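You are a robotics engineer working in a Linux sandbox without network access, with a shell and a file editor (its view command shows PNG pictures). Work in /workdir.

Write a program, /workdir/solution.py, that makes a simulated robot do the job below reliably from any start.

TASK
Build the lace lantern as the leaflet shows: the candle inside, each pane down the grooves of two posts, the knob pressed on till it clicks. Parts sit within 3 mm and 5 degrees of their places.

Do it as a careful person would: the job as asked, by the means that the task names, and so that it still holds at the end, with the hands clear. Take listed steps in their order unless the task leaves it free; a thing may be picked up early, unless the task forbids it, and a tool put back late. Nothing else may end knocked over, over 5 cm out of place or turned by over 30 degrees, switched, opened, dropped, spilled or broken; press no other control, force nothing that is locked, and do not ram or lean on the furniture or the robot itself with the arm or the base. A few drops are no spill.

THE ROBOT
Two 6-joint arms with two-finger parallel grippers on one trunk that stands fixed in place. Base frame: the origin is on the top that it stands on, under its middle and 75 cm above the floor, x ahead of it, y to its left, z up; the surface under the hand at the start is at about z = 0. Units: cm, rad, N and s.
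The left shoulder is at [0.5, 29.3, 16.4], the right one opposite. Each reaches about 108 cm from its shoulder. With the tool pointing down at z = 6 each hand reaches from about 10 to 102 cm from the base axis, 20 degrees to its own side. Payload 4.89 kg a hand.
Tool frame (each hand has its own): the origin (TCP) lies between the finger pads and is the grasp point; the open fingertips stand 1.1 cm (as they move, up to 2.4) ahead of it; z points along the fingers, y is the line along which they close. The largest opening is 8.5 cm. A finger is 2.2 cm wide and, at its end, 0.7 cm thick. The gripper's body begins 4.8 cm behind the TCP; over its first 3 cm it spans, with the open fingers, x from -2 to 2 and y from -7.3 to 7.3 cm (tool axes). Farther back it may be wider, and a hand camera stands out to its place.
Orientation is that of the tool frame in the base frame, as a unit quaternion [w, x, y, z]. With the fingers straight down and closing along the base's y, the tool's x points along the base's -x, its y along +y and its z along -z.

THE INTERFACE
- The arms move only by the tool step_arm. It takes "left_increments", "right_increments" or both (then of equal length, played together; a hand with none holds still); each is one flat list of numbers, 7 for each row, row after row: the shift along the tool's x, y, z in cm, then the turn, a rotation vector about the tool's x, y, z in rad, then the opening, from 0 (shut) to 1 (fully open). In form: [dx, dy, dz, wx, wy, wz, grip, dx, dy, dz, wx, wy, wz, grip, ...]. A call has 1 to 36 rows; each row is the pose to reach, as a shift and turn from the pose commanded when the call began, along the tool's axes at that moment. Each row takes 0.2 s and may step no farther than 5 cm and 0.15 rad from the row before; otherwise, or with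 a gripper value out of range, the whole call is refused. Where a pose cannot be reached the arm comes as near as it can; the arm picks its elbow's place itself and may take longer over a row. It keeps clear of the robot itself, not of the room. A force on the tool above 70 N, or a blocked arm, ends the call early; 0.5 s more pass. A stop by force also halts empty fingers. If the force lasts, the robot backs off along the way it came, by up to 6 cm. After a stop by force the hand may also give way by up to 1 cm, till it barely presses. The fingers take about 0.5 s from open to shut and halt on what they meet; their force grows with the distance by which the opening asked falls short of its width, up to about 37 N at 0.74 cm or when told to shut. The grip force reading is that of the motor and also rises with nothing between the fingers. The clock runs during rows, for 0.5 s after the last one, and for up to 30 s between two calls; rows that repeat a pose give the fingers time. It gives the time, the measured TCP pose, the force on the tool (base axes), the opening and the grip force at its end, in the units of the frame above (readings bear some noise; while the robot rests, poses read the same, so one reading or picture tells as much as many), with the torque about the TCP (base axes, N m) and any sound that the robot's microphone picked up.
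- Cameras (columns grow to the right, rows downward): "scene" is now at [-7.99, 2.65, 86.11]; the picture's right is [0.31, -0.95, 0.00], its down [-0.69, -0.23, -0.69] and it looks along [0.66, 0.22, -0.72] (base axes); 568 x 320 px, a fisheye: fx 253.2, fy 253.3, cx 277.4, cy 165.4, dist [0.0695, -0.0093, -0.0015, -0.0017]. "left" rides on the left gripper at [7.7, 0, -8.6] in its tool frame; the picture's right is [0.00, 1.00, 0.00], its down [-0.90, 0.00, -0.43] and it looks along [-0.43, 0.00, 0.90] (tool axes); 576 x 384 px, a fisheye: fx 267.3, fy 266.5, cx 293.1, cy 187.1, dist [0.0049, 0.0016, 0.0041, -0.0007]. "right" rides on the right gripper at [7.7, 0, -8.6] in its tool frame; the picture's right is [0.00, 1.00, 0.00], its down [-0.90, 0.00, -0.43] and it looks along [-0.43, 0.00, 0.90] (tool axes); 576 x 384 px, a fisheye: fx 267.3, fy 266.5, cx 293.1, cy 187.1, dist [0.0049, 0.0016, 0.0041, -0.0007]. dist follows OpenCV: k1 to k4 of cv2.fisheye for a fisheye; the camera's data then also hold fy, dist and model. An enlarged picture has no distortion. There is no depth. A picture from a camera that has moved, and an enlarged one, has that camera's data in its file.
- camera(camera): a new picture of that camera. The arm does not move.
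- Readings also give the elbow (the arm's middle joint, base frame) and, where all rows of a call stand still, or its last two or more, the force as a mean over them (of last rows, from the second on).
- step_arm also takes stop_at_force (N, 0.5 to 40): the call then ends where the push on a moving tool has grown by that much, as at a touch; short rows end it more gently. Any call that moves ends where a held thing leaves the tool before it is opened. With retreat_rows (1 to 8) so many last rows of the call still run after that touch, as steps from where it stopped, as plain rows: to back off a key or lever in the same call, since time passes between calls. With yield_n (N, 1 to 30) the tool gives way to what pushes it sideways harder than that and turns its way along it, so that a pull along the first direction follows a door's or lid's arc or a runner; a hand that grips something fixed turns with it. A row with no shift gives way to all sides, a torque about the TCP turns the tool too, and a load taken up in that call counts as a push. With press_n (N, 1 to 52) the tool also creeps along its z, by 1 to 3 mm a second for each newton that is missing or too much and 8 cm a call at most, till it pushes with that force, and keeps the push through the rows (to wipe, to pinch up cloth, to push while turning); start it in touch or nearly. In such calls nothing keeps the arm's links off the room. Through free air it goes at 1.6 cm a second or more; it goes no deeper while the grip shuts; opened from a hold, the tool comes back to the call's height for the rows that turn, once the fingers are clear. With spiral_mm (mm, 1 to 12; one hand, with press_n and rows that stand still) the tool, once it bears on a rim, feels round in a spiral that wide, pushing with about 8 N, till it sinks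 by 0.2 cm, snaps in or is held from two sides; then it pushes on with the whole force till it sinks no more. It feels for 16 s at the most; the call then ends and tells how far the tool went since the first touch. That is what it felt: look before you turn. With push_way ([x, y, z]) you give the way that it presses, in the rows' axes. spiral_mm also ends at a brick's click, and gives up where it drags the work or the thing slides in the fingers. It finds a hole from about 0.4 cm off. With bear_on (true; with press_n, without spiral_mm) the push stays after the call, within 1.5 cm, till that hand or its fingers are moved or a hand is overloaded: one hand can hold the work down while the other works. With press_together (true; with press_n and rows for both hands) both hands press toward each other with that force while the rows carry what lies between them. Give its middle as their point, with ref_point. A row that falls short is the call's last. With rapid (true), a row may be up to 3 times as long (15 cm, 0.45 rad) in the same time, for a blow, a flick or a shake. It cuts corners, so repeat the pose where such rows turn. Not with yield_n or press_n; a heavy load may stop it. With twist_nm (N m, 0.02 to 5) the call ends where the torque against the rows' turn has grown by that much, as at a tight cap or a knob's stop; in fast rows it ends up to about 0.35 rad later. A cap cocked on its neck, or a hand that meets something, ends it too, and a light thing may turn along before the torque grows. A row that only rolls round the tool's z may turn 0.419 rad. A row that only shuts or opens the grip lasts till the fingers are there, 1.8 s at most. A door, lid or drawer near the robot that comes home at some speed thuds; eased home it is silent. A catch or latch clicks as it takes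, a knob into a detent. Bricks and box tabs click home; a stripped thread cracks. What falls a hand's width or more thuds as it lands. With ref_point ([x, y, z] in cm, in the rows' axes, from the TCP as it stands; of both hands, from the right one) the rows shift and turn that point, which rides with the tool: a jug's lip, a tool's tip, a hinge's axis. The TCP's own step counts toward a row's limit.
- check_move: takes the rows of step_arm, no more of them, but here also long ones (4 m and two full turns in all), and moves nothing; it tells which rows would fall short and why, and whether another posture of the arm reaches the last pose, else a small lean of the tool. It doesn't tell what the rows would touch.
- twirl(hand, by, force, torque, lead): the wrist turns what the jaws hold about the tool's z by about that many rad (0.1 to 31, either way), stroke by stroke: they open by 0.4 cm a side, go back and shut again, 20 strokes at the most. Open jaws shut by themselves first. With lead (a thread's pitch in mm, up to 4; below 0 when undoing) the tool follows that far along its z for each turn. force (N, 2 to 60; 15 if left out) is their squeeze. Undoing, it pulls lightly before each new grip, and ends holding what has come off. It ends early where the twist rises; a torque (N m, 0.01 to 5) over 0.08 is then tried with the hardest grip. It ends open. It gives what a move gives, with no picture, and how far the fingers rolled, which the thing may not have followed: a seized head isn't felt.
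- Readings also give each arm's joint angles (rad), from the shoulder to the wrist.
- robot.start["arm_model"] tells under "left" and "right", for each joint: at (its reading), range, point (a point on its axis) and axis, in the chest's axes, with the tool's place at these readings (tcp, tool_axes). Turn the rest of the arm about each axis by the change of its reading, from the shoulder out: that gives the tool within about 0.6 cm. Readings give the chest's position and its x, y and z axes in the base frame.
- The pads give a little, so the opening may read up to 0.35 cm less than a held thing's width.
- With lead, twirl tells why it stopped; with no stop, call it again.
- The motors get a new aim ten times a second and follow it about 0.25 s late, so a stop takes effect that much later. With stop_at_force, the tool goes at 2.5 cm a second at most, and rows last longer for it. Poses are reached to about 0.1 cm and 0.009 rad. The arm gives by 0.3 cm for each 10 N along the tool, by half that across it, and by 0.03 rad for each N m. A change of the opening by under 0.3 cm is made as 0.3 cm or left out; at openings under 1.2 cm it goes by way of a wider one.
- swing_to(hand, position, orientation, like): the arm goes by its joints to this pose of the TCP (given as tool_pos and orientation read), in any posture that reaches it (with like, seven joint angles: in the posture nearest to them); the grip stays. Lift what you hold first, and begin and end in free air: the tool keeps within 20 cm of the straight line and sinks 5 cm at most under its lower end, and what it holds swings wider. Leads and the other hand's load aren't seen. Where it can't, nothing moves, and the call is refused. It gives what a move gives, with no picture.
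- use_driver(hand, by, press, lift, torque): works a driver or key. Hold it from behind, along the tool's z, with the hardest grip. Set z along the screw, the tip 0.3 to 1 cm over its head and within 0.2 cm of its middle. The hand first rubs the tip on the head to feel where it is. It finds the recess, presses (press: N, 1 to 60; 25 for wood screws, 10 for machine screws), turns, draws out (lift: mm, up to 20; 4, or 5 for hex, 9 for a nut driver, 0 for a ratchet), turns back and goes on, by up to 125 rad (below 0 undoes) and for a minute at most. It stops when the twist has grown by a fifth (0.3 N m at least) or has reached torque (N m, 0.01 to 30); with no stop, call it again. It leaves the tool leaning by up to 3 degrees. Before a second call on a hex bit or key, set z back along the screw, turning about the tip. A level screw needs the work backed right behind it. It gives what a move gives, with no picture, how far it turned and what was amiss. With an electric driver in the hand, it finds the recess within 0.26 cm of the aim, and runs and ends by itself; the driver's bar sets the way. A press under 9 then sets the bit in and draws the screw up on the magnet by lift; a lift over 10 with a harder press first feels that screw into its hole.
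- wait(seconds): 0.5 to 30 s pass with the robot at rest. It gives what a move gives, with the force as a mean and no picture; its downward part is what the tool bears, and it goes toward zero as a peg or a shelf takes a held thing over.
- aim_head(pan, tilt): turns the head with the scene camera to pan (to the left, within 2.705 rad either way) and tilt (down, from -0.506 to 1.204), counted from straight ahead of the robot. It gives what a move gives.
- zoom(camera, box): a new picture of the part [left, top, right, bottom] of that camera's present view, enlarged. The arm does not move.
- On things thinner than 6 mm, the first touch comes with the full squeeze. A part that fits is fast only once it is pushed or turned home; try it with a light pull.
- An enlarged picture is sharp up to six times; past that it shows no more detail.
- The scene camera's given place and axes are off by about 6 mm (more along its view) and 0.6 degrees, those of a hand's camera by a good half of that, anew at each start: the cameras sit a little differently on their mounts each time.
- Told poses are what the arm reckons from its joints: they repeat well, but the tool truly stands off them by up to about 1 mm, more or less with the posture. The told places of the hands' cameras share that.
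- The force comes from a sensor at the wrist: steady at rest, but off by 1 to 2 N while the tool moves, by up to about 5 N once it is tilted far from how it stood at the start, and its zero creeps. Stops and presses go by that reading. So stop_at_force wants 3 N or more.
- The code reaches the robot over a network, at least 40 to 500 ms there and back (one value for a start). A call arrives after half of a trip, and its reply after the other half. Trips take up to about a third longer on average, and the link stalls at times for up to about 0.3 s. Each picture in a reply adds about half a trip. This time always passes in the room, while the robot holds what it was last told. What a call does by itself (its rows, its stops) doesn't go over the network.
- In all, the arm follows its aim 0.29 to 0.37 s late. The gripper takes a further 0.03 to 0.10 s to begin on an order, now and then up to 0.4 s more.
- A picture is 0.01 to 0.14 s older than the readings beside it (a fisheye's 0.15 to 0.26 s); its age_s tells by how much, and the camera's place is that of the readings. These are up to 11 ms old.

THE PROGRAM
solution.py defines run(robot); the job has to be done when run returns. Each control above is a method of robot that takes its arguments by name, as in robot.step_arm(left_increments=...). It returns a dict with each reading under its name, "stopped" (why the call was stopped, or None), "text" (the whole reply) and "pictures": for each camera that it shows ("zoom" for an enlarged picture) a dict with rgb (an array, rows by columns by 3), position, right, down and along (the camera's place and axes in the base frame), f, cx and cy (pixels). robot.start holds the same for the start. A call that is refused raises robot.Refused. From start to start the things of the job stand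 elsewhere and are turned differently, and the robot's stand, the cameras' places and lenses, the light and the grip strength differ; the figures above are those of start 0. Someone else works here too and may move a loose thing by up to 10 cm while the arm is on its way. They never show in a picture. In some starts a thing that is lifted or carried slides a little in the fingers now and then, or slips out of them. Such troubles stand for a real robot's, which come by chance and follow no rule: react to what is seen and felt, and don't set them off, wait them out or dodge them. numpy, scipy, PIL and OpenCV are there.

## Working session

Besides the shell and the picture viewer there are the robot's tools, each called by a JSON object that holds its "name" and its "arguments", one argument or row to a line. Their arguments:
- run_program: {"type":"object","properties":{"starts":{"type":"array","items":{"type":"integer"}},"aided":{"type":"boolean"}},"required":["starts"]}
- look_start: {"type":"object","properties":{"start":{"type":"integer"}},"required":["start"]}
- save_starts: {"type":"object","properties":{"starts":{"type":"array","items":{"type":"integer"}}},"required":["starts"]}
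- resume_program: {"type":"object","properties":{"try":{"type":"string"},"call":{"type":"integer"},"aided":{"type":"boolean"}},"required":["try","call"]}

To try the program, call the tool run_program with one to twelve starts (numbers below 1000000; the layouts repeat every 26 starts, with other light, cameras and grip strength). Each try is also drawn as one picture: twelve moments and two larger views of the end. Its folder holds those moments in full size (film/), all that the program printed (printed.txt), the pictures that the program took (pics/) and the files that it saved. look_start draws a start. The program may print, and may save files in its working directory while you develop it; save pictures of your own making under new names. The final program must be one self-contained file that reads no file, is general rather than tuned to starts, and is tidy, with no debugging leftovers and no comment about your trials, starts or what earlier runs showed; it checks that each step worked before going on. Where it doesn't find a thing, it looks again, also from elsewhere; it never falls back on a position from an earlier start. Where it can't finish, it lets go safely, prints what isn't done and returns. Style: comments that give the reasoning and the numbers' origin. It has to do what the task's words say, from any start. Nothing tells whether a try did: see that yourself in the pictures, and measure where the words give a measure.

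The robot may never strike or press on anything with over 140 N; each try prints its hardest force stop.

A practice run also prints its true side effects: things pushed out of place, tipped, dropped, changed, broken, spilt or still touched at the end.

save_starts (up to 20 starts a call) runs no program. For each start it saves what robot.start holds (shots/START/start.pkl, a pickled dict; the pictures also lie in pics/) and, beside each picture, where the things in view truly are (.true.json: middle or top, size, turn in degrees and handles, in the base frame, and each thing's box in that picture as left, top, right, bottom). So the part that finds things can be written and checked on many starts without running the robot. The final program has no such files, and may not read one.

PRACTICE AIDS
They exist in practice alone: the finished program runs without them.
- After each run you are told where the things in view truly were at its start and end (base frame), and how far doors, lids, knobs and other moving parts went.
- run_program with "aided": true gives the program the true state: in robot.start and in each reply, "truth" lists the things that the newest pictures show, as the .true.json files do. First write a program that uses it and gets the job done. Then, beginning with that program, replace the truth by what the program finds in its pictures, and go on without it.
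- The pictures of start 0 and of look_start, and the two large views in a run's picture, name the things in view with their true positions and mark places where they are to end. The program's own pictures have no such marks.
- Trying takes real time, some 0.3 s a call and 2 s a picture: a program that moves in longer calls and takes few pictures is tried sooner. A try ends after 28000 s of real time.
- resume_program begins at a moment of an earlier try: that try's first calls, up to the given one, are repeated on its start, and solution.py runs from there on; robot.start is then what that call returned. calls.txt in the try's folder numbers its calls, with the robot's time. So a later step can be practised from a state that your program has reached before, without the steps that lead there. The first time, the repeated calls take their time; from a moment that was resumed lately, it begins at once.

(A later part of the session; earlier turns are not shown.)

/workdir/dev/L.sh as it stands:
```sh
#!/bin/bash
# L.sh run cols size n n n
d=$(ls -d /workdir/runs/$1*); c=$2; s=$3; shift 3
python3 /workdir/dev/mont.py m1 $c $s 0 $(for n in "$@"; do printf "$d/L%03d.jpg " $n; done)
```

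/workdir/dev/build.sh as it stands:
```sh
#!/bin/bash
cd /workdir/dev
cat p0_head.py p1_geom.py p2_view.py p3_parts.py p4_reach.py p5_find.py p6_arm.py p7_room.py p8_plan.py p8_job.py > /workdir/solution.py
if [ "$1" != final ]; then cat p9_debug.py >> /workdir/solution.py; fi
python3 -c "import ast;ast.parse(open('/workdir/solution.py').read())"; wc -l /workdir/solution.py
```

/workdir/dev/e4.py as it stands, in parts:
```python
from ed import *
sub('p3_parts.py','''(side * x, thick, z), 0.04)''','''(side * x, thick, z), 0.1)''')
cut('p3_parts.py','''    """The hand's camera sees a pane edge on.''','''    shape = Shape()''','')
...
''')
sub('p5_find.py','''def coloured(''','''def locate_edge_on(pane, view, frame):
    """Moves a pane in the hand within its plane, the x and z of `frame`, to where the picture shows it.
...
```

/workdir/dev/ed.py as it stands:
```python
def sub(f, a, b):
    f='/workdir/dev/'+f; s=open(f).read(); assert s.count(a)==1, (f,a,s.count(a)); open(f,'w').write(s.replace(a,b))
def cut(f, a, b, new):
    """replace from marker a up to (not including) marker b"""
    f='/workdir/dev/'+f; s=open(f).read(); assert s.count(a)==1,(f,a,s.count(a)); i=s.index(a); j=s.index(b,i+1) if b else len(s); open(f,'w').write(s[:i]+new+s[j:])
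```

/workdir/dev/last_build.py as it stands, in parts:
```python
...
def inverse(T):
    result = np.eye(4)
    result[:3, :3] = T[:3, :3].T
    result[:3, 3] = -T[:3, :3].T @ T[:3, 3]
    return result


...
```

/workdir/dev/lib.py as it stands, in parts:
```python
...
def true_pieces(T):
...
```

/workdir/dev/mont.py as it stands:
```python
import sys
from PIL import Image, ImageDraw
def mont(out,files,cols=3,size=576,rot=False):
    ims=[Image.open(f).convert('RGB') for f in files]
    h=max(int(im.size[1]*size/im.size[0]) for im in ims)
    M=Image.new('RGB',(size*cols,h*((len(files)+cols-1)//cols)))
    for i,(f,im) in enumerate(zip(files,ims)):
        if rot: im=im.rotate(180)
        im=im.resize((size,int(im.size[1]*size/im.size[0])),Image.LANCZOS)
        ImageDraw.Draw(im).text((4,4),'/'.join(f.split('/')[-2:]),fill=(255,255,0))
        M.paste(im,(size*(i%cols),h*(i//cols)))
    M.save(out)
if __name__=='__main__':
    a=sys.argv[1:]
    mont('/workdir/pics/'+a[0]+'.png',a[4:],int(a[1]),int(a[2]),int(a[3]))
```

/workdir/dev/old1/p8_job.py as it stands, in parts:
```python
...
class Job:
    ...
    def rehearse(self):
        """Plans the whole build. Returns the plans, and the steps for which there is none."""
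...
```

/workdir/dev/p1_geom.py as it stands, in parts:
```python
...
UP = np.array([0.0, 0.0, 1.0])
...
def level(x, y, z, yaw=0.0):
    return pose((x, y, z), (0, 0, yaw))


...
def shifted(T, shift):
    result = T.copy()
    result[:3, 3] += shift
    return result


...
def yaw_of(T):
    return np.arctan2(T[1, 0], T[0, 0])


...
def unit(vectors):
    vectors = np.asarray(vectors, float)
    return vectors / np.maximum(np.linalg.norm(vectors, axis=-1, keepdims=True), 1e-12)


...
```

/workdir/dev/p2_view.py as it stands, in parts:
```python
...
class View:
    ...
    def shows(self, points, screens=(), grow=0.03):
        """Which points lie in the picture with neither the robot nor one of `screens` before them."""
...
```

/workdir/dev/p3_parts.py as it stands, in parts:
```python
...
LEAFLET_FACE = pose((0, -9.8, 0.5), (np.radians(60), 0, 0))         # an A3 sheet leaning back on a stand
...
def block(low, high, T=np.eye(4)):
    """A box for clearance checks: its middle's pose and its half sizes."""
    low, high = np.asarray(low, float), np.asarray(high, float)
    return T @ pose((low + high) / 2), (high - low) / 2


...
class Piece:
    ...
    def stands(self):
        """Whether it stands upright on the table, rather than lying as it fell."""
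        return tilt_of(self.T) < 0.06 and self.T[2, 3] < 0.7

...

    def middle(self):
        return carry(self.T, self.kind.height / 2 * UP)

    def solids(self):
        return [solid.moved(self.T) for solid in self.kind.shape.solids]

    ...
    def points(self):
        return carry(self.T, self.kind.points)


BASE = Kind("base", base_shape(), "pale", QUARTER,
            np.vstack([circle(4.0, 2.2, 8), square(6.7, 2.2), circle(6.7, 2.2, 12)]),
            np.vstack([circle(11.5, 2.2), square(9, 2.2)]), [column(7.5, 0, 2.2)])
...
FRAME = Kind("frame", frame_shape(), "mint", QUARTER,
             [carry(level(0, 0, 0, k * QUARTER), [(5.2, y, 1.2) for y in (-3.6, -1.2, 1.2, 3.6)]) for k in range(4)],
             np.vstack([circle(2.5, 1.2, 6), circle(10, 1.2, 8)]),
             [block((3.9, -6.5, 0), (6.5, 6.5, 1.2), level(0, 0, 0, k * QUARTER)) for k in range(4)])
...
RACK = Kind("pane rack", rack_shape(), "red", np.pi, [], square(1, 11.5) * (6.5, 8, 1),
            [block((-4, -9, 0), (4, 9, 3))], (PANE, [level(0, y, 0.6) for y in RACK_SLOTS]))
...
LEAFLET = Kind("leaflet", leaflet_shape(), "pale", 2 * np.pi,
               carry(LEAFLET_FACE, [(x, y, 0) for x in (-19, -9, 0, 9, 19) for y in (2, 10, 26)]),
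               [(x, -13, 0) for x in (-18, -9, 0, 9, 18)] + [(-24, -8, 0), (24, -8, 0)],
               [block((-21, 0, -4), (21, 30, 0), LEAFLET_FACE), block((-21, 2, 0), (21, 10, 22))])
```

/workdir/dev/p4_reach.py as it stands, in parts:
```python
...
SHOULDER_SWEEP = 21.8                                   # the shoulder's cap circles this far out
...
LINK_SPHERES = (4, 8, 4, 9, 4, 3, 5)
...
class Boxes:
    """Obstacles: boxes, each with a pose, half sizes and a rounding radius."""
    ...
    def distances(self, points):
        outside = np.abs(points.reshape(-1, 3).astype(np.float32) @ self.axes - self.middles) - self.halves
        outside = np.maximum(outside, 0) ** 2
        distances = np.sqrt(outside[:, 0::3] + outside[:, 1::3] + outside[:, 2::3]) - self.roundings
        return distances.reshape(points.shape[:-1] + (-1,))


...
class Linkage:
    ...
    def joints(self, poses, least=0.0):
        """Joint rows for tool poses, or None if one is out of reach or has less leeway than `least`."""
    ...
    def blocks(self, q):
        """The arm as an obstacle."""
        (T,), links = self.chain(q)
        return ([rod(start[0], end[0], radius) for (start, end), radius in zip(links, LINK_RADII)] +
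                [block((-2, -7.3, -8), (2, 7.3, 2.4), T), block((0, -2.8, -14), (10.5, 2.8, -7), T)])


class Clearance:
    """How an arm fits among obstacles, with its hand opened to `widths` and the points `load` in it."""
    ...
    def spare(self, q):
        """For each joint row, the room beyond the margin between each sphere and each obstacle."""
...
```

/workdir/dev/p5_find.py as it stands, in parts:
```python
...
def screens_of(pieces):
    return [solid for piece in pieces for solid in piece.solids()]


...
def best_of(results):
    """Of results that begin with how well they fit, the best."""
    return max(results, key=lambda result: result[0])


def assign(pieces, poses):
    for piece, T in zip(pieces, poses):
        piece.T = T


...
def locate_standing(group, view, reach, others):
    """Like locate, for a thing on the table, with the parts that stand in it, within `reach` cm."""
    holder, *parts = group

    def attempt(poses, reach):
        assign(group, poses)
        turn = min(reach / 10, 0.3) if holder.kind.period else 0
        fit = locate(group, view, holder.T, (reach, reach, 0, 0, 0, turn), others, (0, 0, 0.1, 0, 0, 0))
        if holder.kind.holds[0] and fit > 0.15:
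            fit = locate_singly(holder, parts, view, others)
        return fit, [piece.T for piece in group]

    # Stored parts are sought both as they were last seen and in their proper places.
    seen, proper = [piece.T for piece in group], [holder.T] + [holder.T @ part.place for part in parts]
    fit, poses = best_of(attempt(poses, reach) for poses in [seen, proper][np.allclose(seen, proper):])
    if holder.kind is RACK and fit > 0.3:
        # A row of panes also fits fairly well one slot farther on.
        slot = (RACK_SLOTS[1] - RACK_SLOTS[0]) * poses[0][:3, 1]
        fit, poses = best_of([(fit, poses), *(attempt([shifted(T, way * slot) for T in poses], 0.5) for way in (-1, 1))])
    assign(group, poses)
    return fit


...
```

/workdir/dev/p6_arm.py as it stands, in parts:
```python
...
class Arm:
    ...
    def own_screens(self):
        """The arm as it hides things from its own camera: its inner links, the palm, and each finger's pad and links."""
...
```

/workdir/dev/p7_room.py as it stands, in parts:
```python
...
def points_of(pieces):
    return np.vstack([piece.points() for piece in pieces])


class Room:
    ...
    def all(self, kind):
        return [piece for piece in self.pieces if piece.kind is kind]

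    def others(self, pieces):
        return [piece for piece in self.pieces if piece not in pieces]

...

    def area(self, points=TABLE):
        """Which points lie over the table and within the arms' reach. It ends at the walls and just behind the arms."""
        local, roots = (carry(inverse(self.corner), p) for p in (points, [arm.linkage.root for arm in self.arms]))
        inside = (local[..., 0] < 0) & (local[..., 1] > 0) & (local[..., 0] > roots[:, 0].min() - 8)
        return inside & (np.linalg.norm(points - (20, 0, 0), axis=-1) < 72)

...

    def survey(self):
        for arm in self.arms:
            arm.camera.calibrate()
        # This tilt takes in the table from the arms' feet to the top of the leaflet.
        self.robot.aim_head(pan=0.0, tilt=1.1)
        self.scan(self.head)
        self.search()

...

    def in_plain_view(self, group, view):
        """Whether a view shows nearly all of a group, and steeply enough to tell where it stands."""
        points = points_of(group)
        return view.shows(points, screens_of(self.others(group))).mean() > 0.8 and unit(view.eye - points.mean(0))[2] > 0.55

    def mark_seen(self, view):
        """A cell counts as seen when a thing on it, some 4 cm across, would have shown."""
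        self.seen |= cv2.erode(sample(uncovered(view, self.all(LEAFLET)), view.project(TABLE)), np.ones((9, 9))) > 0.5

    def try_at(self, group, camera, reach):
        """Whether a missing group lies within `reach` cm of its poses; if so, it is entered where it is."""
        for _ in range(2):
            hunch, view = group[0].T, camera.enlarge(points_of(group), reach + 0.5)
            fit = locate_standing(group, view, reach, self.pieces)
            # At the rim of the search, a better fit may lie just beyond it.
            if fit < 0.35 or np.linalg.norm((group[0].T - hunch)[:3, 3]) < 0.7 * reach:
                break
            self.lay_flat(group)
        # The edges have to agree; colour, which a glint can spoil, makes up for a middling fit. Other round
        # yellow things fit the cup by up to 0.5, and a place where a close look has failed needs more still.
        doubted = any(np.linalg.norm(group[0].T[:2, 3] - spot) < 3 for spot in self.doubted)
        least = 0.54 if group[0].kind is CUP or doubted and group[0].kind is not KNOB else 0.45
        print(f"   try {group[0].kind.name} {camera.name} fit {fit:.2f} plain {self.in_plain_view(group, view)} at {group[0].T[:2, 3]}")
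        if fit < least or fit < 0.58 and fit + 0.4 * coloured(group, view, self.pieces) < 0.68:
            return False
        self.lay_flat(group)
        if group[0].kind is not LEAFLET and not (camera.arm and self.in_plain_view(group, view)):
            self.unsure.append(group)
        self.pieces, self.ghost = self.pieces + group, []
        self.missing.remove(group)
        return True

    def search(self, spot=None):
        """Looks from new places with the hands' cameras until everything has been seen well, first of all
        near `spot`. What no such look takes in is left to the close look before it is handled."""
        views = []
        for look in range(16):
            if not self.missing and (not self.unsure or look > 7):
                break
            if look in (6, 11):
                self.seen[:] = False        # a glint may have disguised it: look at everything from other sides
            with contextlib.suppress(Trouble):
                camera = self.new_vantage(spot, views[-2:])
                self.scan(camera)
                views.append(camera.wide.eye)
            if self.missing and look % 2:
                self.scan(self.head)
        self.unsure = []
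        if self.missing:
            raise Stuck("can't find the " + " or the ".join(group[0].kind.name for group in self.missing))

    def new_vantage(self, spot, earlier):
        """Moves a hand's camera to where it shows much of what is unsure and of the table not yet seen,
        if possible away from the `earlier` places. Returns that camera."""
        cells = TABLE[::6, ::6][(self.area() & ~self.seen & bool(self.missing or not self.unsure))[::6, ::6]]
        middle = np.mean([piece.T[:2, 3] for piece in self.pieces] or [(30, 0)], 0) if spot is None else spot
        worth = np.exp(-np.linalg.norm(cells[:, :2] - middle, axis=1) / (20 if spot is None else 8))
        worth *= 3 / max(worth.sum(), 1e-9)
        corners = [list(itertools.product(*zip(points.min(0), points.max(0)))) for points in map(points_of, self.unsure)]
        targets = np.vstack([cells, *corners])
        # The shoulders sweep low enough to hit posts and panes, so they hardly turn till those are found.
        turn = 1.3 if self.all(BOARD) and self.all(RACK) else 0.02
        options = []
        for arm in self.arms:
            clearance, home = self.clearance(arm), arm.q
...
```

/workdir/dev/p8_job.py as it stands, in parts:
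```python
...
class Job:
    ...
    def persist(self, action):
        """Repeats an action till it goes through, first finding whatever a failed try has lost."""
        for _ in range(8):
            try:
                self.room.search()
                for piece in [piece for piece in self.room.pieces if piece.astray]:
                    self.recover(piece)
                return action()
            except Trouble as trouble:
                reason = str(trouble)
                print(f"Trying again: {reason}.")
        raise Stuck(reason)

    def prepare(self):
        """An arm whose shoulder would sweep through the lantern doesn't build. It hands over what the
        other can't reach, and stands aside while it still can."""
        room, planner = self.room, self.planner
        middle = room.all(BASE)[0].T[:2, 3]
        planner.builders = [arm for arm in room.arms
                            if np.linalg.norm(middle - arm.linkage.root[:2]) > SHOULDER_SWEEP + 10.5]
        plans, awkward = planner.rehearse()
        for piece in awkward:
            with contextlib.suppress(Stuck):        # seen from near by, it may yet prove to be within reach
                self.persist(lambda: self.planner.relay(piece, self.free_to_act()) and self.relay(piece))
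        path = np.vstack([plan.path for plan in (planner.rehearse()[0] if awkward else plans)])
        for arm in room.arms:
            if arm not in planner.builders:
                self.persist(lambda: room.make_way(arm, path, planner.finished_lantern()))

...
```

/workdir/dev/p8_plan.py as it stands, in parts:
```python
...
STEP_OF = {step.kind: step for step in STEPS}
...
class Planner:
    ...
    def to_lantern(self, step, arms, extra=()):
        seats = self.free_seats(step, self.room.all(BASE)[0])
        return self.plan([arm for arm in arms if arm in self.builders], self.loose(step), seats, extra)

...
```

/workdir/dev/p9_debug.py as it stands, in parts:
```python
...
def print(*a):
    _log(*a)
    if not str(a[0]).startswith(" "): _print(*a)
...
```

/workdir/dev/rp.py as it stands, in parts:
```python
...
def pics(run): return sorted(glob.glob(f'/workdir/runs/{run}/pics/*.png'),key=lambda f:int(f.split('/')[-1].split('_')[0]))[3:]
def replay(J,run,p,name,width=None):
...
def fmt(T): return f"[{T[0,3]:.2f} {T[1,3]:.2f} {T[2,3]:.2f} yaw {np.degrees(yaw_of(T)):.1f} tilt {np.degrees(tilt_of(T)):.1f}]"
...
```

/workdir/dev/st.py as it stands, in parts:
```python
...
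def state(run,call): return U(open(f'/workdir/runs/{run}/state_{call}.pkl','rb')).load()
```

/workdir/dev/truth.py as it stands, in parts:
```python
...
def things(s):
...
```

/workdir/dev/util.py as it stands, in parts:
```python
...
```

```bash
cd /workdir/dev; cat st.py lib.py ed.py rp.py | head -120
```

```text
from lib import *
import pickle
class U(pickle.Unpickler):
    def persistent_load(self,p):
        if p[0]=='kind': return next(k for k in globals().values() if isinstance(k,Kind) and k.name==p[1])
        if p[0]=='step': return next(k for k in STEPS if k.kind.name==p[1])
        return None if p[0] in('robot','img') else globals()[p[1]]
def state(run,call): return U(open(f'/workdir/runs/{run}/state_{call}.pkl','rb')).load()
import os
for _p in ('p1_geom','p2_view','p3_parts','p4_reach','p5_find','p6_arm','p7_room','p8_plan','p8_job'):
    if os.path.exists(f'/workdir/dev/{_p}.py'): exec(compile(open(f'/workdir/dev/{_p}.py').read(),_p,'exec'))
from truth import things,start
from util import *
import time
np.set_printoptions(precision=3,suppress=True,linewidth=170)
NAMES={'lantern base':BASE,'candle cup':CUP,'flameless candle':CANDLE,'corner post':POST,'lace pane':PANE,'top frame':FRAME,'lantern roof':ROOF,'roof knob':KNOB,'leaflet':LEAFLET,'pane rack':RACK,'post board':BOARD}
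def true_pieces(T):
    P=[Piece(NAMES[t['name']],level(*t['centre'][:2],t['foot_top_z'][0],np.radians(t['yaw']))) for t in T if t['name'] in NAMES]
    for h,k in ((RACK,PANE),(BOARD,POST)):
        parts=[p for p in P if p.kind is k]
        if not any(p.kind is h for p in P): P.append(Piece(h,level(*np.mean([p.T[:2,3] for p in parts],0),0,yaw_of(parts[0].T))))
        H=[q for q in P if q.kind is h][0]
        for p in parts: p.holder=H; p.place=inverse(H.T)@p.T
    return P
def sub(f, a, b):
    f='/workdir/dev/'+f; s=open(f).read(); assert s.count(a)==1, (f,a,s.count(a)); open(f,'w').write(s.replace(a,b))
def cut(f, a, b, new):
    """replace from marker a up to (not including) marker b"""
    f='/workdir/dev/'+f; s=open(f).read(); assert s.count(a)==1,(f,a,s.count(a)); i=s.index(a); j=s.index(b,i+1) if b else len(s); open(f,'w').write(s[:i]+new+s[j:])
exec(open('/workdir/dev/st.py').read())
import glob,re
def pics(run): return sorted(glob.glob(f'/workdir/runs/{run}/pics/*.png'),key=lambda f:int(f.split('/')[-1].split('_')[0]))[3:]
def replay(J,run,p,name,width=None):
    arm=[a for a in J.room.arms if a.name==name][0]; pic=loadpic(pics(run)[p-1])
    arm.T=View(pic).told@inverse(arm.camera.in_tool); q=arm.linkage.joints(arm.T)
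    if q is not None: arm.q=q[0]
    if width: arm.width=width
    return arm,arm.camera.dress(pic)
def draw(view,group,others):
    im=view.rgb[:,:,::-1].copy()
    for m,p in zip(matches_of(group,view,3,screens_of(others)),group):
        for u,w in zip(m.pixels,m.misfit(p.T,1.5)[1]): cv2.circle(im,(int(u[0]*8),int(u[1]*8)),10,(0,255,0) if w>0.3 else (255,0,0),-1,cv2.LINE_AA,3)
    return im
def fmt(T): return f"[{T[0,3]:.2f} {T[1,3]:.2f} {T[2,3]:.2f} yaw {np.degrees(yaw_of(T)):.1f} tilt {np.degrees(tilt_of(T)):.1f}]"
def pane_looks(run):
    """(state call, arm, picture of the rack look, picture of the close look)"""
    out=[];st=None
    for l in open(f'/workdir/runs/{run}/log.txt'):
        m=re.search(r' c(\d+) STATE',l)
        if m: st=int(m[1]); first=None
        m=re.search(r'fetch pane (\w+)',l)
        if m: name=m[1]
        m=re.search(r'anding#\d+ p(\d+) pane rack',l)
        if m and st: first=int(m[1])
        m=re.search(r'stored#\d+ p(\d+) panex1 fit ([\d.]+).*-> \[(\S+) (\S+)',l)
        if m and st and first: out.append((st,name,first,int(m[1]),float(m[2]),np.array([float(m[3]),float(m[4])])))
    return out
```

```bash
cd /workdir/dev; cat > t_lf.py <<'E'
exec(open('/workdir/dev/rp.py').read())
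J=state('030_start91',277); room=J.room; arm=room.arms[0]; L=room.all(LEAFLET)[0]
print(fmt(L.T))
F=room.all(FRAME)[0]
plan=J.planner.to_lantern(STEP_OF[FRAME],[arm]); T=plan.piece.T@plan.grasp.T; print(fmt(T))
cl=Clearance(arm.linkage,L.blocks(),[2.6,4.8],0.08)
for z in (4,2,1,0):
    q=arm.linkage.joints(shifted(T,z*UP)); sp=cl.spare(q)[0,:,:-1]+cl.wanted[:,None]
    k=np.argsort(sp.min(1))[:4]; print(z,[(int(i),sp[i].round(2)) for i in k], sum(LINK_SPHERES))
t=[t for t in things(91%26) if t['name']=='leaflet'][0]; print(t)
E
python3 t_lf.py; cat truth.py; grep -n "c28[4-6]" ../runs/030_start91/log.txt | cut -c1-300; sed -n 283,288p ../runs/030_start91/calls.txt
```

```text
[60.15 4.41 0.00 yaw -80.5 tilt 0.0]
[43.23 24.76 2.48 yaw 101.0 tilt 180.0]
4 [(79, array([ 1.68, 10.24])), (85, array([1.96, 7.99])), (80, array([ 2.11, 10.14])), (81, array([2.42, 9.84]))] 37
2 [(79, array([ 1.04, 10.24])), (85, array([1.18, 7.99])), (80, array([ 1.32, 10.14])), (81, array([1.56, 9.84]))] 37
1 [(85, array([0.84, 7.99])), (79, array([ 0.89, 10.24])), (80, array([ 1.03, 10.14])), (81, array([1.19, 9.84]))] 37
0 [(85, array([0.57, 7.99])), (80, array([ 0.85, 10.14])), (79, array([ 0.88, 10.24])), (81, array([0.89, 9.84]))] 37
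{'name': 'leaflet', 'centre': [58.1, 5.2, 13.3], 'size': [42.0, 19.3, 26.5], 'yaw': -81.0, 'tilt': 0, 'foot_top_z': [0.0, 26.5], 'box': [-3, 75, 457, 377]}
import json,glob,pickle,numpy as np
def things(s):
    out=[]
    for f in sorted(glob.glob(f'/workdir/shots/{s}/pics/*.true.json')):
        for t in json.load(open(f))['things']:
            if not any(t['name']==o['name'] and np.allclose(t['centre'],o['centre'],atol=.3) for o in out): out.append(t)
    return out
def start(s): return pickle.load(open(f'/workdir/shots/{s}/start.pkl','rb'))
if __name__=='__main__':
    import collections
    names=collections.Counter()
    for s in range(26):
        T=things(s); c=collections.Counter(t['name'] for t in T); names.update(c)
        miss=[n for n,k in (('lantern base',1),('candle cup',1),('flameless candle',1),('corner post',4),('lace pane',4),('top frame',1),('lantern roof',1),('roof knob',1),('leaflet',1),('pane rack',1)) if c[n]!=k]
        r=[t for t in T if t['name']=='pane rack']; off=[]
        if r:
            a=np.radians(r[0]['yaw']); R=np.array([[np.cos(a),np.sin(a)],[-np.sin(a),np.cos(a)]])
            off=sorted([tuple(np.round(R@(np.array(t['centre'][:2])-r[0]['centre'][:2]),1)[::-1].tolist()) for t in T if t['name']=='lace pane'])
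        S=start(s)
        print(s,miss,off,S['left_joint angles'][0],S['right_joint angles'][0],S['left_joint angles'][4:6],S['right_joint angles'][4:6],S['arm_model']['left']['point'][0],S['chest position'])
    print(names)
199: 400.3 c286 Trying again: the fingers met something on their way to the frame.
200: 400.3 c286 STATE frame
201: 400.3 c286 fetch frame right [39.18 18.60 2.48 yaw -169.1 tilt 0.0]
283 396.7 s zoom
284 398.0 s step_arm
285 399.1 s step_arm
286 400.3 s step_arm
287 400.8 s check_move
288 404.2 s step_arm
```

```bash
cd /workdir/dev; cat > t_lf2.py <<'E'
from lib import *
import glob,re
E=[]
for d in sorted(glob.glob('/workdir/runs/0[23]*_start*')):
    s=int(d.split('start')[-1])
    try: txt=open(d+'/log.txt').read()
    except: continue
    m=[x for x in re.findall(r'leafletx1 fit ([\d.]+) .*-> \[(\S+) (\S+) \S+ yaw (\S+)',txt) if float(x[0])>0.45]
    if not m: continue
    t=[t for t in things(s%26) if t['name']=='leaflet']
    if not t: continue
    t=t[0]; f,x,y,yaw=map(float,m[-1]); Tt=level(*t['centre'][:2],0,np.radians(t['yaw'])); off=inverse(Tt)@level(x,y,0,np.radians(yaw))
    E.append((off[0,3],off[1,3],np.degrees(yaw_of(off)),f))
E=np.array(E); print(len(E),E.mean(0),E.std(0),E.min(0),E.max(0))
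E
python3 t_lf2.py; cat t_plan.py
```

```text
95 [-0.161  0.08  -0.063  0.694] [1.259 0.979 0.657 0.129] [-10.784  -1.909  -2.      0.46 ] [1.379 2.664 1.5   0.87 ]
exec(open('/workdir/dev/lib.py').read())
import sys
class Fake:
    def __init__(s,n): s.start=start(n)
def setup(s):
    J=Job(Fake(s)); R=J.room; R.pieces=true_pieces(things(s)); R.missing=[]
    if not R.all(CANDLE): R.pieces.append(Piece(CANDLE,level(12,28,0)))
    v=R.head.wide; free=uncovered(v,R.pieces)
    R.wood+=sample((2*v.colour('wood')-1).astype(np.float32)*free,v.project(TABLE))*(TABLE[...,0]>0); R.corner=table_corner(R.wood)
    return J,R
if __name__=='__main__':
  for s in (list(map(int,sys.argv[1:])) or range(26)):
    t=time.time(); J,R=setup(s); b=R.all(BASE)[0]
    P=J.planner
    P.builders=[a for a in R.arms if np.linalg.norm((b.T[:3,3]-a.linkage.root)[:2])>32.3]
    plans,awk=P.rehearse()
    out=f'{s} '+''.join(a.name[0] for a in P.builders)+' '+' '.join(p.step.kind.name[:2]+p.arm.name[0].upper()+(f'{np.pi-tilt_of(p.grasp.T):.2f}' if tilt_of(p.grasp.T)<3.1 else '') for p in plans)
    for pc in awk:
        p=P.relay(pc,R.arms)
        out+=f' | {pc.kind.name} {pc.T[:2,3]} -> '+(f'{p.arm.name} {p.seat.place[:2,3]} lean {np.pi-tilt_of(p.grasp.T):.2f}' if p else 'NONE')
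        if p: p.piece.T=p.seat.pose()
    print(out,f'{time.time()-t:.0f}s',flush=True)
```

```bash
cd /workdir/dev; cat >> t_lf2.py <<'E'
print(np.round(np.percentile(np.abs(E[:,:3]),[50,90,97],axis=0),2))
print(E[(np.abs(E[:,0])>1.5)|(np.abs(E[:,1])>2)])
E
sed -i 's/E.append((off\[0,3\],off\[1,3\],np.degrees(yaw_of(off)),f))/E.append((off[0,3],off[1,3],np.degrees(yaw_of(off)),f,int(d.split("\/")[-1][:3]),s))/' t_lf2.py; python3 t_lf2.py
cat > t_lf3.py <<'E'
from lib import *
for s in range(26):
    P=true_pieces(things(s)); L=[p for p in P if p.kind is LEAFLET][0]; B=Boxes(L.blocks())
    d=sorted((round(float(B.distances(p.points()).min()),1),p.kind.name) for p in P if p is not L)
    print(s,L.T[:2,3],round(np.degrees(yaw_of(L.T))),d[:3])
E
python3 t_lf3.py
```

```text
95 [-0.161  0.08  -0.063  0.694 25.979 47.947] [ 1.259  0.979  0.657  0.129  2.927 26.1  ] [-10.784  -1.909  -2.      0.46   20.      6.   ] [ 1.379  2.664  1.5    0.87  30.    93.   ]
[[0.46 0.63 0.5 ]
 [0.98 1.73 1.06]
 [1.39 2.11 1.5 ]]
[[ -0.462   2.087  -0.4     0.73   22.     18.   ]
 [ -0.464   2.037  -0.4     0.74   23.     18.   ]
 [-10.784   0.086  -0.3     0.58   27.     59.   ]
 [ -0.092   2.664  -0.3     0.67   28.     62.   ]
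 [  0.077   2.199   0.6     0.72   28.     68.   ]
 [ -0.859   2.325   0.8     0.65   29.     78.   ]
 [ -2.139  -1.212   0.      0.56   30.     90.   ]]
0 [58.4  5.2] -80 [(1.6, 'frame'), (10.2, 'base'), (13.1, 'pane rack')]
1 [60.2 -1.3] -80 [(1.5, 'frame'), (9.7, 'roof'), (11.6, 'pane rack')]
2 [ 62.2 -13.8] -75 [(2.1, 'frame'), (12.2, 'base'), (13.0, 'pane rack')]
3 [54.1  3.3] -78 [(3.4, 'frame'), (8.0, 'knob'), (12.4, 'pane rack')]
4 [58.4 -7.2] -65 [(1.7, 'roof'), (3.5, 'base'), (5.3, 'frame')]
5 [62.  -9.5] -77 [(0.3, 'frame'), (9.9, 'pane rack'), (10.2, 'roof')]
6 [61.5 -9.4] -87 [(3.5, 'frame'), (7.0, 'pane rack'), (8.1, 'pane')]
7 [59.9  0.8] -74 [(5.6, 'frame'), (11.7, 'base'), (12.5, 'pane rack')]
8 [ 62.7 -13.5] -84 [(2.1, 'frame'), (9.4, 'pane rack'), (11.4, 'pane')]
9 [53.5 -8.8] -88 [(3.8, 'frame'), (4.7, 'base'), (5.6, 'pane rack')]
10 [59.   4.8] -84 [(2.7, 'frame'), (7.7, 'knob'), (8.8, 'candle')]
11 [57.1 -1.6] -77 [(2.3, 'frame'), (10.0, 'candle'), (11.0, 'roof')]
12 [60.3 -4.8] -78 [(3.5, 'frame'), (5.5, 'knob'), (9.1, 'pane rack')]
13 [58.1  5.2] -81 [(0.6, 'frame'), (7.5, 'pane rack'), (8.9, 'pane')]
14 [59.7 -1.7] -73 [(0.7, 'frame'), (6.9, 'pane rack'), (8.6, 'pane')]
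15 [60.2 -0.8] -81 [(2.5, 'frame'), (7.6, 'pane rack'), (9.6, 'pane')]
16 [57.8  6. ] -88 [(2.0, 'frame'), (6.9, 'pane rack'), (8.8, 'pane')]
17 [59.6 -1.1] -73 [(0.7, 'frame'), (7.1, 'pane rack'), (9.1, 'pane')]
18 [61.   2.2] -77 [(2.7, 'frame'), (4.4, 'roof'), (8.1, 'pane rack')]
19 [54.2  1.8] -79 [(3.4, 'roof'), (3.5, 'frame'), (11.9, 'base')]
20 [59.9  0. ] -80 [(2.1, 'frame'), (6.4, 'knob'), (10.3, 'pane rack')]
21 [61.3  1.8] -79 [(2.6, 'roof'), (4.1, 'frame'), (13.8, 'pane rack')]
22 [ 64.2 -10.1] -75 [(3.9, 'frame'), (5.4, 'roof'), (10.6, 'pane rack')]
23 [57.5  0.6] -76 [(5.0, 'frame'), (7.9, 'pane rack'), (8.8, 'base')]
24 [55.  -0.7] -82 [(1.7, 'frame'), (7.0, 'roof'), (10.3, 'base')]
25 [54.1  0.5] -80 [(3.5, 'frame'), (4.1, 'knob'), (13.2, 'roof')]
```

```bash
cd /workdir/dev; cat util.py | head -30; ls ../runs/027_start59/pics | head -30; grep -n "leaflet" ../runs/027_start59/log.txt | cut -c1-200; ./L.sh 027_start59 2 700 3 4
```

```text
import json,cv2,numpy as np,glob,os,pickle
def loadpic(name):
    name=name[:-4] if name.endswith('.png') else name
    d=json.load(open(name+'.json')); d['rgb']=cv2.imread(name+'.png')[:,:,::-1].copy(); return d
def overlay(view,items,name=None,up=1):
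    im=cv2.resize(view.rgb[:,:,::-1],None,fx=up,fy=up,interpolation=cv2.INTER_CUBIC).copy()
    for pts,col in items:
        for u in pts:
            if abs(u).max()<3000: cv2.circle(im,(int(round(((u[0]+.5)*up-.5)*8)),int(round(((u[1]+.5)*up-.5)*8))),9,col,-1,cv2.LINE_AA,3)
    if name: cv2.imwrite(name,im)
    return im
def grid(ims,name,cols=3,size=576):
    ims=[cv2.resize(i,(size,int(i.shape[0]*size/i.shape[1])),interpolation=cv2.INTER_AREA) for i in ims]
    h=max(i.shape[0] for i in ims); M=np.zeros((h*((len(ims)+cols-1)//cols),size*cols,3),np.uint8)
    for k,i in enumerate(ims): M[h*(k//cols):h*(k//cols)+i.shape[0],size*(k%cols):size*(k%cols+1)]=i
    cv2.imwrite('/workdir/pics/'+name+'.png',M)
000_left.json
000_left.png
000_right.json
000_right.png
000_scene.json
000_scene.png
001_zoom.json
001_zoom.png
002_zoom.json
002_zoom.png
003_zoom.json
003_zoom.png
004_zoom.json
004_zoom.png
005_zoom.json
005_zoom.png
006_zoom.json
006_zoom.png
008_scene.json
008_scene.png
009_zoom.json
009_zoom.png
010_zoom.json
010_zoom.png
011_zoom.json
011_zoom.png
012_zoom.json
012_zoom.png
013_zoom.json
013_zoom.png
5:   3.1 c7 scan scene missing ['leaflet', 'base', 'frame', 'pane rack', 'post board', 'roof', 'candle', 'cup', 'knob']
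6:   3.1 c9   anding#3 p8 leafletx1 fit 0.38 col 0.83 d [-0.35 -1.7  -0.06] [ 0.  0. 59.] -> [58.26 2.54 -0.06 yaw -76.4 tilt 0.0]
7:   3.1 c9    try leaflet scene fit 0.38 plain True at [58.26  2.54]
8:   3.1 c10   anding#4 p9 leafletx1 fit 0.15 col 0.44 d [-0.06 -3.44  0.01] [   0.    0. -289.] -> [70.53 -20.90 0.01 yaw -61.3 tilt 0.0]
9:   3.1 c10    try leaflet scene fit 0.15 plain True at [ 70.53 -20.9 ]
10:   3.1 c11   anding#5 p10 leafletx1 fit 0.11 col 0.40 d [-3.54 -3.56 -0.  ] [  0.   0. 212.] -> [63.12 29.83 -0.00 yaw -107.1 tilt 0.0]
11:   3.1 c11    try leaflet scene fit 0.11 plain True at [63.12 29.83]
38:  16.5 c26 scan right missing ['leaflet', 'base', 'candle', 'knob']
50:  16.5 c34   anding#25 p31 leafletx1 fit 0.58 col 0.52 d [-0.61 -1.52  0.12] [  0.   0. 325.] -> [57.01 11.19 0.12 yaw -74.3 tilt 0.0]
51:  16.5 c34    try leaflet right fit 0.58 plain True at [57.01 11.19]
```

View /workdir/pics/m1.png

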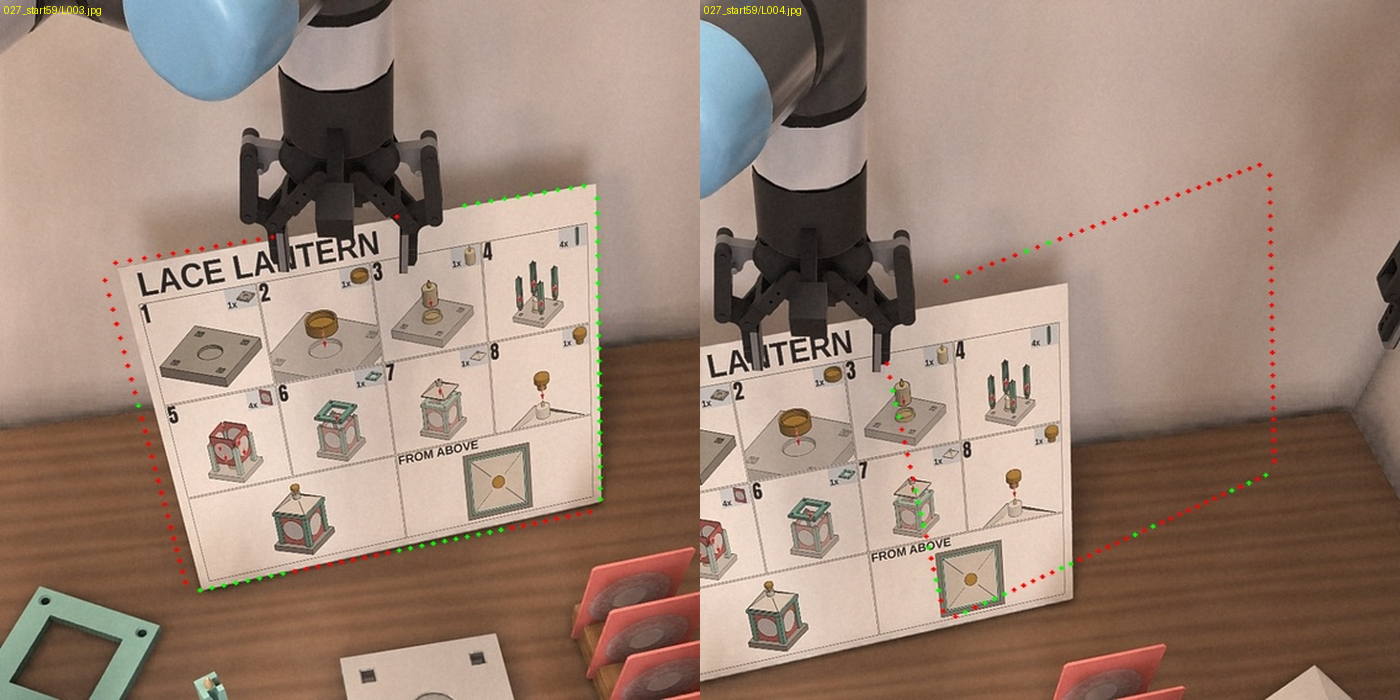

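```bash
cd /workdir/dev; cat > t_lf4.py <<'E'
exec(open('/workdir/dev/rp.py').read())
n=0;hit=0
for d in sorted(glob.glob('/workdir/runs/0[23][089]_start*')):
    run=d.split('/')[-1]; s=int(d.split('start')[-1])
    st=sorted(int(f.split('_')[-1][:-4]) for f in glob.glob(d+'/state_*.pkl'))
    if not st: continue
    try: J=state(run,st[0])
    except Exception as e: continue
    t=[t for t in things(s%26) if t['name']=='leaflet'][0]; Tt=level(*t['centre'][:2],0,np.radians(t['yaw']))
    L=J.room.all(LEAFLET)[0]; first=L.T; n+=1; out=[]
    for k,f in enumerate(pics(run)):
        name=f.split('_')[-1][:-4]
        if name not in('left','right') or int(f.split('/')[-1].split('_')[0])>st[0]: continue
        for a in J.room.arms: a.q=np.array([0,-0.7,1.9,1.2,1.57,0])
        arm,view=replay(J,run,k+1,name,8.52); view.screens=arm.own_screens(); L.T=first
        sh=view.shows(L.points()).mean(); steep=unit(view.eye-L.points().mean(0))[2]
        if sh<0.5: continue
        fit=locate_standing([L],view,3,J.room.others([L])); off=inverse(Tt)@L.T
        out.append(f'[{sh:.2f} {steep:.2f} fit {fit:.2f} {off[0,3]:.1f} {off[1,3]:.1f}]')
    o=inverse(Tt)@first; hit+=bool(out)
    print(run,f'{o[0,3]:.1f} {o[1,3]:.1f}',*out)
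print(n,hit)
E
python3 t_lf4.py
```

```text
028_start60 -0.9 1.1 [0.73 0.65 fit 0.82 -0.0 0.2]
028_start61 -0.1 -0.4 [0.99 0.99 fit 0.67 -0.1 0.0] [0.89 0.92 fit 0.81 -0.2 0.0]
028_start62 -0.1 2.7 [0.55 0.81 fit 0.75 0.1 -0.1]
028_start63 -0.1 -0.2 [0.57 0.64 fit 0.84 0.1 -0.1]
028_start64 -0.4 -0.4
028_start65 0.0 0.5
028_start66 0.6 0.3
028_start67 -0.4 -1.1
028_start68 0.1 2.2 [0.60 0.64 fit 0.86 -0.0 -0.0]
028_start69 0.4 -1.4 [0.72 0.78 fit 0.82 0.1 -0.0]
028_start70 0.5 -0.1
028_start77 0.6 -1.0 [0.91 0.90 fit 0.80 -0.2 0.3] [1.00 0.84 fit 0.68 -0.3 0.2]
029_start71 -0.7 -0.1 [0.67 0.69 fit 0.80 0.2 0.0] [0.67 0.69 fit 0.87 0.0 0.1] [0.87 0.94 fit 0.86 -0.0 0.3]
029_start72 0.5 -0.8
029_start73 -0.0 -0.3 [0.55 0.66 fit 0.83 0.1 -0.0] [0.61 0.65 fit 0.77 0.2 0.2]
029_start74 -0.3 -1.1
029_start75 -0.0 -1.9
029_start76 -0.3 0.4
029_start78 -0.9 2.3
029_start79 0.6 -1.2 [0.55 0.62 fit 0.85 -0.0 -0.1]
029_start80 1.0 1.4
029_start81 0.6 1.2 [0.76 0.78 fit 0.80 0.2 -0.1]
029_start82 -0.8 0.0
029_start84 -0.2 -0.5 [0.54 0.68 fit 0.86 -0.1 -0.1] [0.93 0.68 fit 0.80 0.1 0.5]
030_start73 0.0 -0.4 [0.56 0.66 fit 0.83 0.1 -0.0] [0.61 0.65 fit 0.77 0.2 0.2]
030_start83 0.7 -1.2 [0.75 0.84 fit 0.85 -0.1 -0.1]
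030_start84 -0.2 -0.5 [0.54 0.68 fit 0.86 -0.0 -0.1] [0.92 0.62 fit 0.85 -0.3 -0.1]
030_start85 0.5 -0.6 [0.52 0.65 fit 0.87 -0.0 -0.1]
030_start86 -0.2 -1.1 [0.54 0.79 fit 0.82 -0.0 -0.1]
030_start87 -0.4 0.8 [0.90 0.68 fit 0.80 0.1 0.3]
030_start88 -0.4 0.6
030_start89 0.3 -0.6 [0.51 0.64 fit 0.86 -0.0 -0.1]
030_start90 -2.1 -1.2 [0.75 0.79 fit 0.74 0.1 -0.0]
030_start91 1.1 1.9
030_start92 -0.6 0.3
030_start93 -1.4 -0.1 [0.90 0.75 fit 0.79 0.1 0.4]
36 21
```

```bash
cd /workdir/dev; cp -r old4 old5; cp p*.py old5/; cat > e5.py <<'E'
from ed import *
sub('p3_parts.py','[block((-21, 0, -4), (21, 30, 0), LEAFLET_FACE), block((-21, 2, 0), (21, 10, 22))])',
 '[block((-21.5, 0, -4), (21.5, 30.5, 0.7), LEAFLET_FACE), block((-21.5, 2, 0), (21.5, 10, 22))])')
cut('p5_find.py','    if holder.kind is RACK and fit > 0.3:','    assign(group, poses)\n    return fit\n\n\ndef locate_singly',
'''    # A row of panes also fits fairly well one slot farther on, and the leaflet one picture farther on.
    repeat = {RACK: (0, 4.5, 0), LEAFLET: (10.9, 0, 0)}.get(holder.kind)
    if repeat and fit > 0.3:
        shifts = [way * poses[0][:3, :3] @ repeat for way in (-1, 1)]
        fit, poses = best_of([(fit, poses), *(attempt([shifted(T, by) for T in poses], 0.5) for by in shifts)])
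''')
cut('p7_room.py','    def in_plain_view','    def mark_seen','''    def in_plain_view(self, group, view):
        """Whether a view shows enough of a group, and steeply enough, to tell where it stands."""
        points, needed = points_of(group), 0.5 if group[0].kind is LEAFLET else 0.8
        shown = view.shows(points, screens_of(self.others(group))).mean()
        return shown > needed and unit(view.eye - points.mean(0))[2] > 0.55

''')
sub('p7_room.py','if group[0].kind is not LEAFLET and not (camera.arm and self.in_plain_view(group, view)):','if not (camera.arm and self.in_plain_view(group, view)):')
sub('p7_room.py','''        self.pieces, self.ghost = self.pieces + group, []
        self.missing.remove(group)
        return True
''','''        self.enter(group)
        return True

    def enter(self, group):
        self.pieces, self.ghost = self.pieces + group, []
        self.missing.remove(group)
''')
sub('p7_room.py','''        for look in range(16):
            if not self.missing and''','''        for look in range(16):
            # A loose part that shows nowhere upright may have been tipped over, and is left to `seek`.
            for group in list(self.missing) if look > (13 if spot is None else 3) else ():
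                if group[0].kind in STEP_OF:
                    group[0].T, group[0].astray = level(*(self.middle() if spot is None else spot), 0), True
                    self.enter(group)
            if not self.missing and''')
sub('p7_room.py','''        middle = np.mean([piece.T[:2, 3] for piece in self.pieces] or [(30, 0)], 0) if spot is None else spot
''','''        middle = self.middle() if spot is None else spot
''')
sub('p7_room.py','''    def area(self''','''    def middle(self):
        """The middle of all that has been found, or at first a spot before the robot."""
        return np.mean([piece.T[:2, 3] for piece in self.pieces] or [(30, 0)], 0)

    def area(self''')
E
python3 e5.py; grep -n "def search" -A28 p7_room.py
```

```text
121:    def search(self, spot=None):
122-        """Looks from new places with the hands' cameras until everything has been seen well, first of all
123-        near `spot`. What no such look takes in is left to the close look before it is handled."""
124-        views = []
125-        for look in range(16):
126-            # A loose part that shows nowhere upright may have been tipped over, and is left to `seek`.
127-            for group in list(self.missing) if look > (13 if spot is None else 3) else ():
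128-                if group[0].kind in STEP_OF:
129-                    group[0].T, group[0].astray = level(*(self.middle() if spot is None else spot), 0), True
130-                    self.enter(group)
131-            if not self.missing and (not self.unsure or look > 7):
132-                break
133-            if look in (6, 11):
134-                self.seen[:] = False        # a glint may have disguised it: look at everything from other sides
135-            with contextlib.suppress(Trouble):
136-                camera = self.new_vantage(spot, views[-2:])
137-                self.scan(camera)
138-                views.append(camera.wide.eye)
139-            if self.missing and look % 2:
140-                self.scan(self.head)
141-        self.unsure = []
142-        if self.missing:
143-            raise Stuck("can't find the " + " or the ".join(group[0].kind.name for group in self.missing))
144-
145-    def new_vantage(self, spot, earlier):
146-        """Moves a hand's camera to where it shows much of what is unsure and of the table not yet seen,
147-        if possible away from the `earlier` places. Returns that camera."""
148-        cells = TABLE[::6, ::6][(self.area() & ~self.seen & bool(self.missing or not self.unsure))[::6, ::6]]
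149-        middle = self.middle() if spot is None else spot
```

```bash
cd /workdir/dev; cat > e5.py <<'E'
from ed import *
sub('p7_room.py','''        self.scan(self.head)
        self.search()

    def scan''','''        self.scan(self.head)

    def scan''')
sub('p7_room.py','''    def survey(self):
''','''    def survey(self):
        """Calibrates the hands' cameras and takes a first look with the head's."""
''')
sub('p8_job.py','''        room, planner = self.room, self.planner
        middle = room.all(BASE)[0].T[:2, 3]
        planner.builders = [arm for arm in room.arms
                            if np.linalg.norm(middle - arm.linkage.root[:2]) > SHOULDER_SWEEP + 10.5]
        plans, awkward = planner.rehearse()
''','''        room, planner = self.room, self.planner
        middle = self.persist(lambda: room.all(BASE)[0].T[:2, 3])
        planner.builders = [arm for arm in room.arms
                            if np.linalg.norm(middle - arm.linkage.root[:2]) > SHOULDER_SWEEP + 10.5]
        plans, awkward = planner.rehearse()
''')
sub('p8_job.py','''        """Repeats an action till it goes through, first finding whatever a failed try has lost."""''',
'''        """Repeats an action till it goes through, each time first finding whatever is missing or astray."""''')
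E
python3 e5.py; echo "030_start84 327" > resume.txt; ./build.sh
```

```text
2543 /workdir/solution.py
```

{"name": "resume_program", "arguments": {
  "try": "030_start84",
  "call": 327
}}

```text
start 84: the program ran to its end; ended at 637 s after 101 calls; force stops 0; side effects: none; picture: runs/031_start84/film.png
truly, at the start (base frame, cm): lantern base middle [17.1, -19.0, 1.1], turned -3.0 degrees; candle cup middle [9.3, 3.8, 0.9], turned 158.0 degrees; flameless candle middle [45.8, 26.7, 3.2], turned 77.0 degrees; corner post middle [23.4, 4.3, 8.0], turned -67.0 degrees; lace pane middle [31.5, -34.3, 6.6], turned -46.0 degrees; corner post middle [28.9, 6.7, 8.0], turned 23.0 degrees; lace pane middle [34.7, -31.1, 6.6], turned -46.0 degrees; corner post middle [25.7, -1.2, 8.0], turned -67.0 degrees; lace pane middle [38.0, -28.0, 6.6], turned -46.0 degrees; corner post middle [31.3, 1.2, 8.0], turned -157.0 degrees; lace pane middle [41.2, -24.9, 6.6], turned -46.0 degrees; top frame middle [39.5, 9.6, 0.6], turned -75.0 degrees; lantern roof middle [30.1, -59.0, 3.5], turned -42.0 degrees; roof knob middle [33.9, -46.0, 1.6], turned 24.0 degrees; leaflet middle [61.5, -9.4, 13.3], turned -87.0 degrees; post board middle [27.3, 2.7, 1.1], turned -67.0 degrees
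truly, at the end (base frame, cm): lantern base middle [17.1, -19.0, 1.1], turned -3.0 degrees; corner post middle [11.7, -24.0, 8.0], turned -3.0 degrees; lace pane middle [17.4, -13.9, 8.2], turned -3.0 degrees; corner post middle [12.2, -13.6, 8.0], turned -92.0 degrees; lace pane middle [12.0, -18.8, 8.2], turned -92.0 degrees; top frame middle [17.1, -19.1, 14.8], turned -93.0 degrees; lantern roof middle [17.1, -19.1, 18.1], turned -3.0 degrees; roof knob middle [29.0, -41.3, 1.4], turned 48.0 degrees
Trying again: the knob isn't where it was.
Trying again: no arm can bring the knob to the lantern.
Trying again: no arm can bring the knob to the lantern.
Trying again: no arm can bring the knob to the lantern.
Trying again: no arm can bring the knob to the lantern.
Trying again: no arm can bring the knob to the lantern.
Trying again: no arm can bring the knob to the lantern.
Trying again: no arm can bring the knob to the lantern.
Stopped: no arm can bring the knob to the lantern.
Not built in: knob.
END real 315 cpu 29 pics 49
```

```bash
cd /workdir; grep -n "SOUGHT\|seek\|STATE\|fetch" runs/031_start84/log.txt | cut -c1-200 | head -30; ls runs/031_start84/*.pkl
```

```text
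1:   0.0 c327 STATE knob
2:   0.0 c327 fetch knob left [34.10 -45.85 2.96 yaw -120.0 tilt 14.3]
28: 552.3 c362    seek knob close 0 fit 0.00 [30.00 -40.15 0.71 yaw -70.3 tilt 71.1] False
29: 558.2 c366    seek knob close 1 fit 0.00 [29.89 -43.21 0.86 yaw -144.3 tilt 74.5] False
30: 563.2 c370    seek knob close 2 fit 0.38 [29.94 -42.71 0.55 yaw 34.9 tilt 58.7] [28.94 -41.35 -0.36 yaw -150.5 tilt 4.8]
31: 569.6 c374    seek knob close 3 fit 0.53 [28.94 -41.38 0.14 yaw -42.3 tilt 11.5] [30.17 -42.46 1.60 yaw -137.6 tilt 88.3]
32: 569.6 c374 SOUGHT knob [30.17 -42.46 1.60 yaw 136.8 tilt 88.3] true tilt 92 middle [ 29.03 -41.39   1.55] looks 8
35: 569.6 c374 STATE knob
37: 575.5 c379    seek knob close 1 fit 0.00 [29.42 -41.55 3.07 yaw 5.3 tilt 17.3] False
38: 580.3 c383    seek knob close 2 fit 0.51 [30.16 -42.62 0.49 yaw 45.0 tilt 52.8] [30.20 -42.47 1.54 yaw 46.7 tilt 88.9]
39: 580.3 c383 SOUGHT knob [30.20 -42.47 1.54 yaw 136.8 tilt 88.9] true tilt 91 middle [ 29.06 -41.4    1.51] looks 4
42: 580.3 c383 STATE knob
44: 586.0 c388    seek knob close 1 fit 0.00 [29.95 -41.76 2.97 yaw 81.2 tilt 27.6] False
45: 590.5 c392    seek knob close 2 fit 0.56 [28.54 -39.91 2.06 yaw -158.5 tilt 66.7] [30.21 -42.40 1.61 yaw -133.1 tilt 87.8]
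46: 590.5 c392 SOUGHT knob [30.21 -42.40 1.61 yaw 136.8 tilt 87.8] true tilt 92 middle [ 29.07 -41.33   1.55] looks 4
49: 590.5 c392 STATE knob
51: 596.6 c397    seek knob close 1 fit 0.00 [30.05 -42.94 0.66 yaw -137.9 tilt 71.9] False
52: 602.8 c401    seek knob close 2 fit 0.59 [28.01 -41.43 1.13 yaw 119.6 tilt 83.0] [30.20 -42.43 1.28 yaw -157.7 tilt 87.0]
53: 602.8 c401 SOUGHT knob [30.20 -42.43 1.28 yaw 136.8 tilt 87.0] true tilt 93 middle [ 29.07 -41.36   1.2 ] looks 4
56: 602.8 c401 STATE knob
58: 608.3 c406    seek knob close 1 fit 0.00 [28.13 -41.78 0.84 yaw -103.1 tilt 73.7] False
59: 613.7 c410    seek knob close 2 fit 0.49 [29.21 -40.76 0.05 yaw -148.9 tilt 12.5] [30.20 -42.36 1.48 yaw 83.5 tilt 86.7]
60: 613.7 c410 SOUGHT knob [30.20 -42.36 1.48 yaw 137.0 tilt 86.7] true tilt 93 middle [ 29.06 -41.3    1.39] looks 4
63: 613.7 c410 STATE knob
65: 619.4 c415    seek knob close 1 fit 0.00 [30.16 -42.32 0.77 yaw -93.3 tilt 68.2] False
66: 624.1 c419    seek knob close 2 fit 0.50 [28.30 -42.75 0.72 yaw 29.0 tilt 69.4] [30.25 -42.27 1.58 yaw 68.9 tilt 86.4]
67: 624.1 c419 SOUGHT knob [30.25 -42.27 1.58 yaw 137.2 tilt 86.4] true tilt 94 middle [ 29.1  -41.21   1.48] looks 4
70: 624.1 c419 STATE knob
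72: 627.7 c422    seek knob close 1 fit 0.00 [27.25 -41.83 0.55 yaw 58.8 tilt 66.2] False
73: 632.4 c426    seek knob close 2 fit 0.48 [30.11 -42.55 0.73 yaw -144.6 tilt 69.4] [30.15 -42.40 1.50 yaw -134.6 tilt 87.1]
runs/031_start84/seek_374.pkl
runs/031_start84/seek_383.pkl
runs/031_start84/seek_392.pkl
runs/031_start84/seek_401.pkl
runs/031_start84/seek_410.pkl
runs/031_start84/seek_419.pkl
runs/031_start84/seek_426.pkl
runs/031_start84/state_327.pkl
runs/031_start84/state_374.pkl
runs/031_start84/state_383.pkl
runs/031_start84/state_392.pkl
runs/031_start84/state_401.pkl
runs/031_start84/state_410.pkl
runs/031_start84/state_419.pkl
runs/031_start84/state_426.pkl
```

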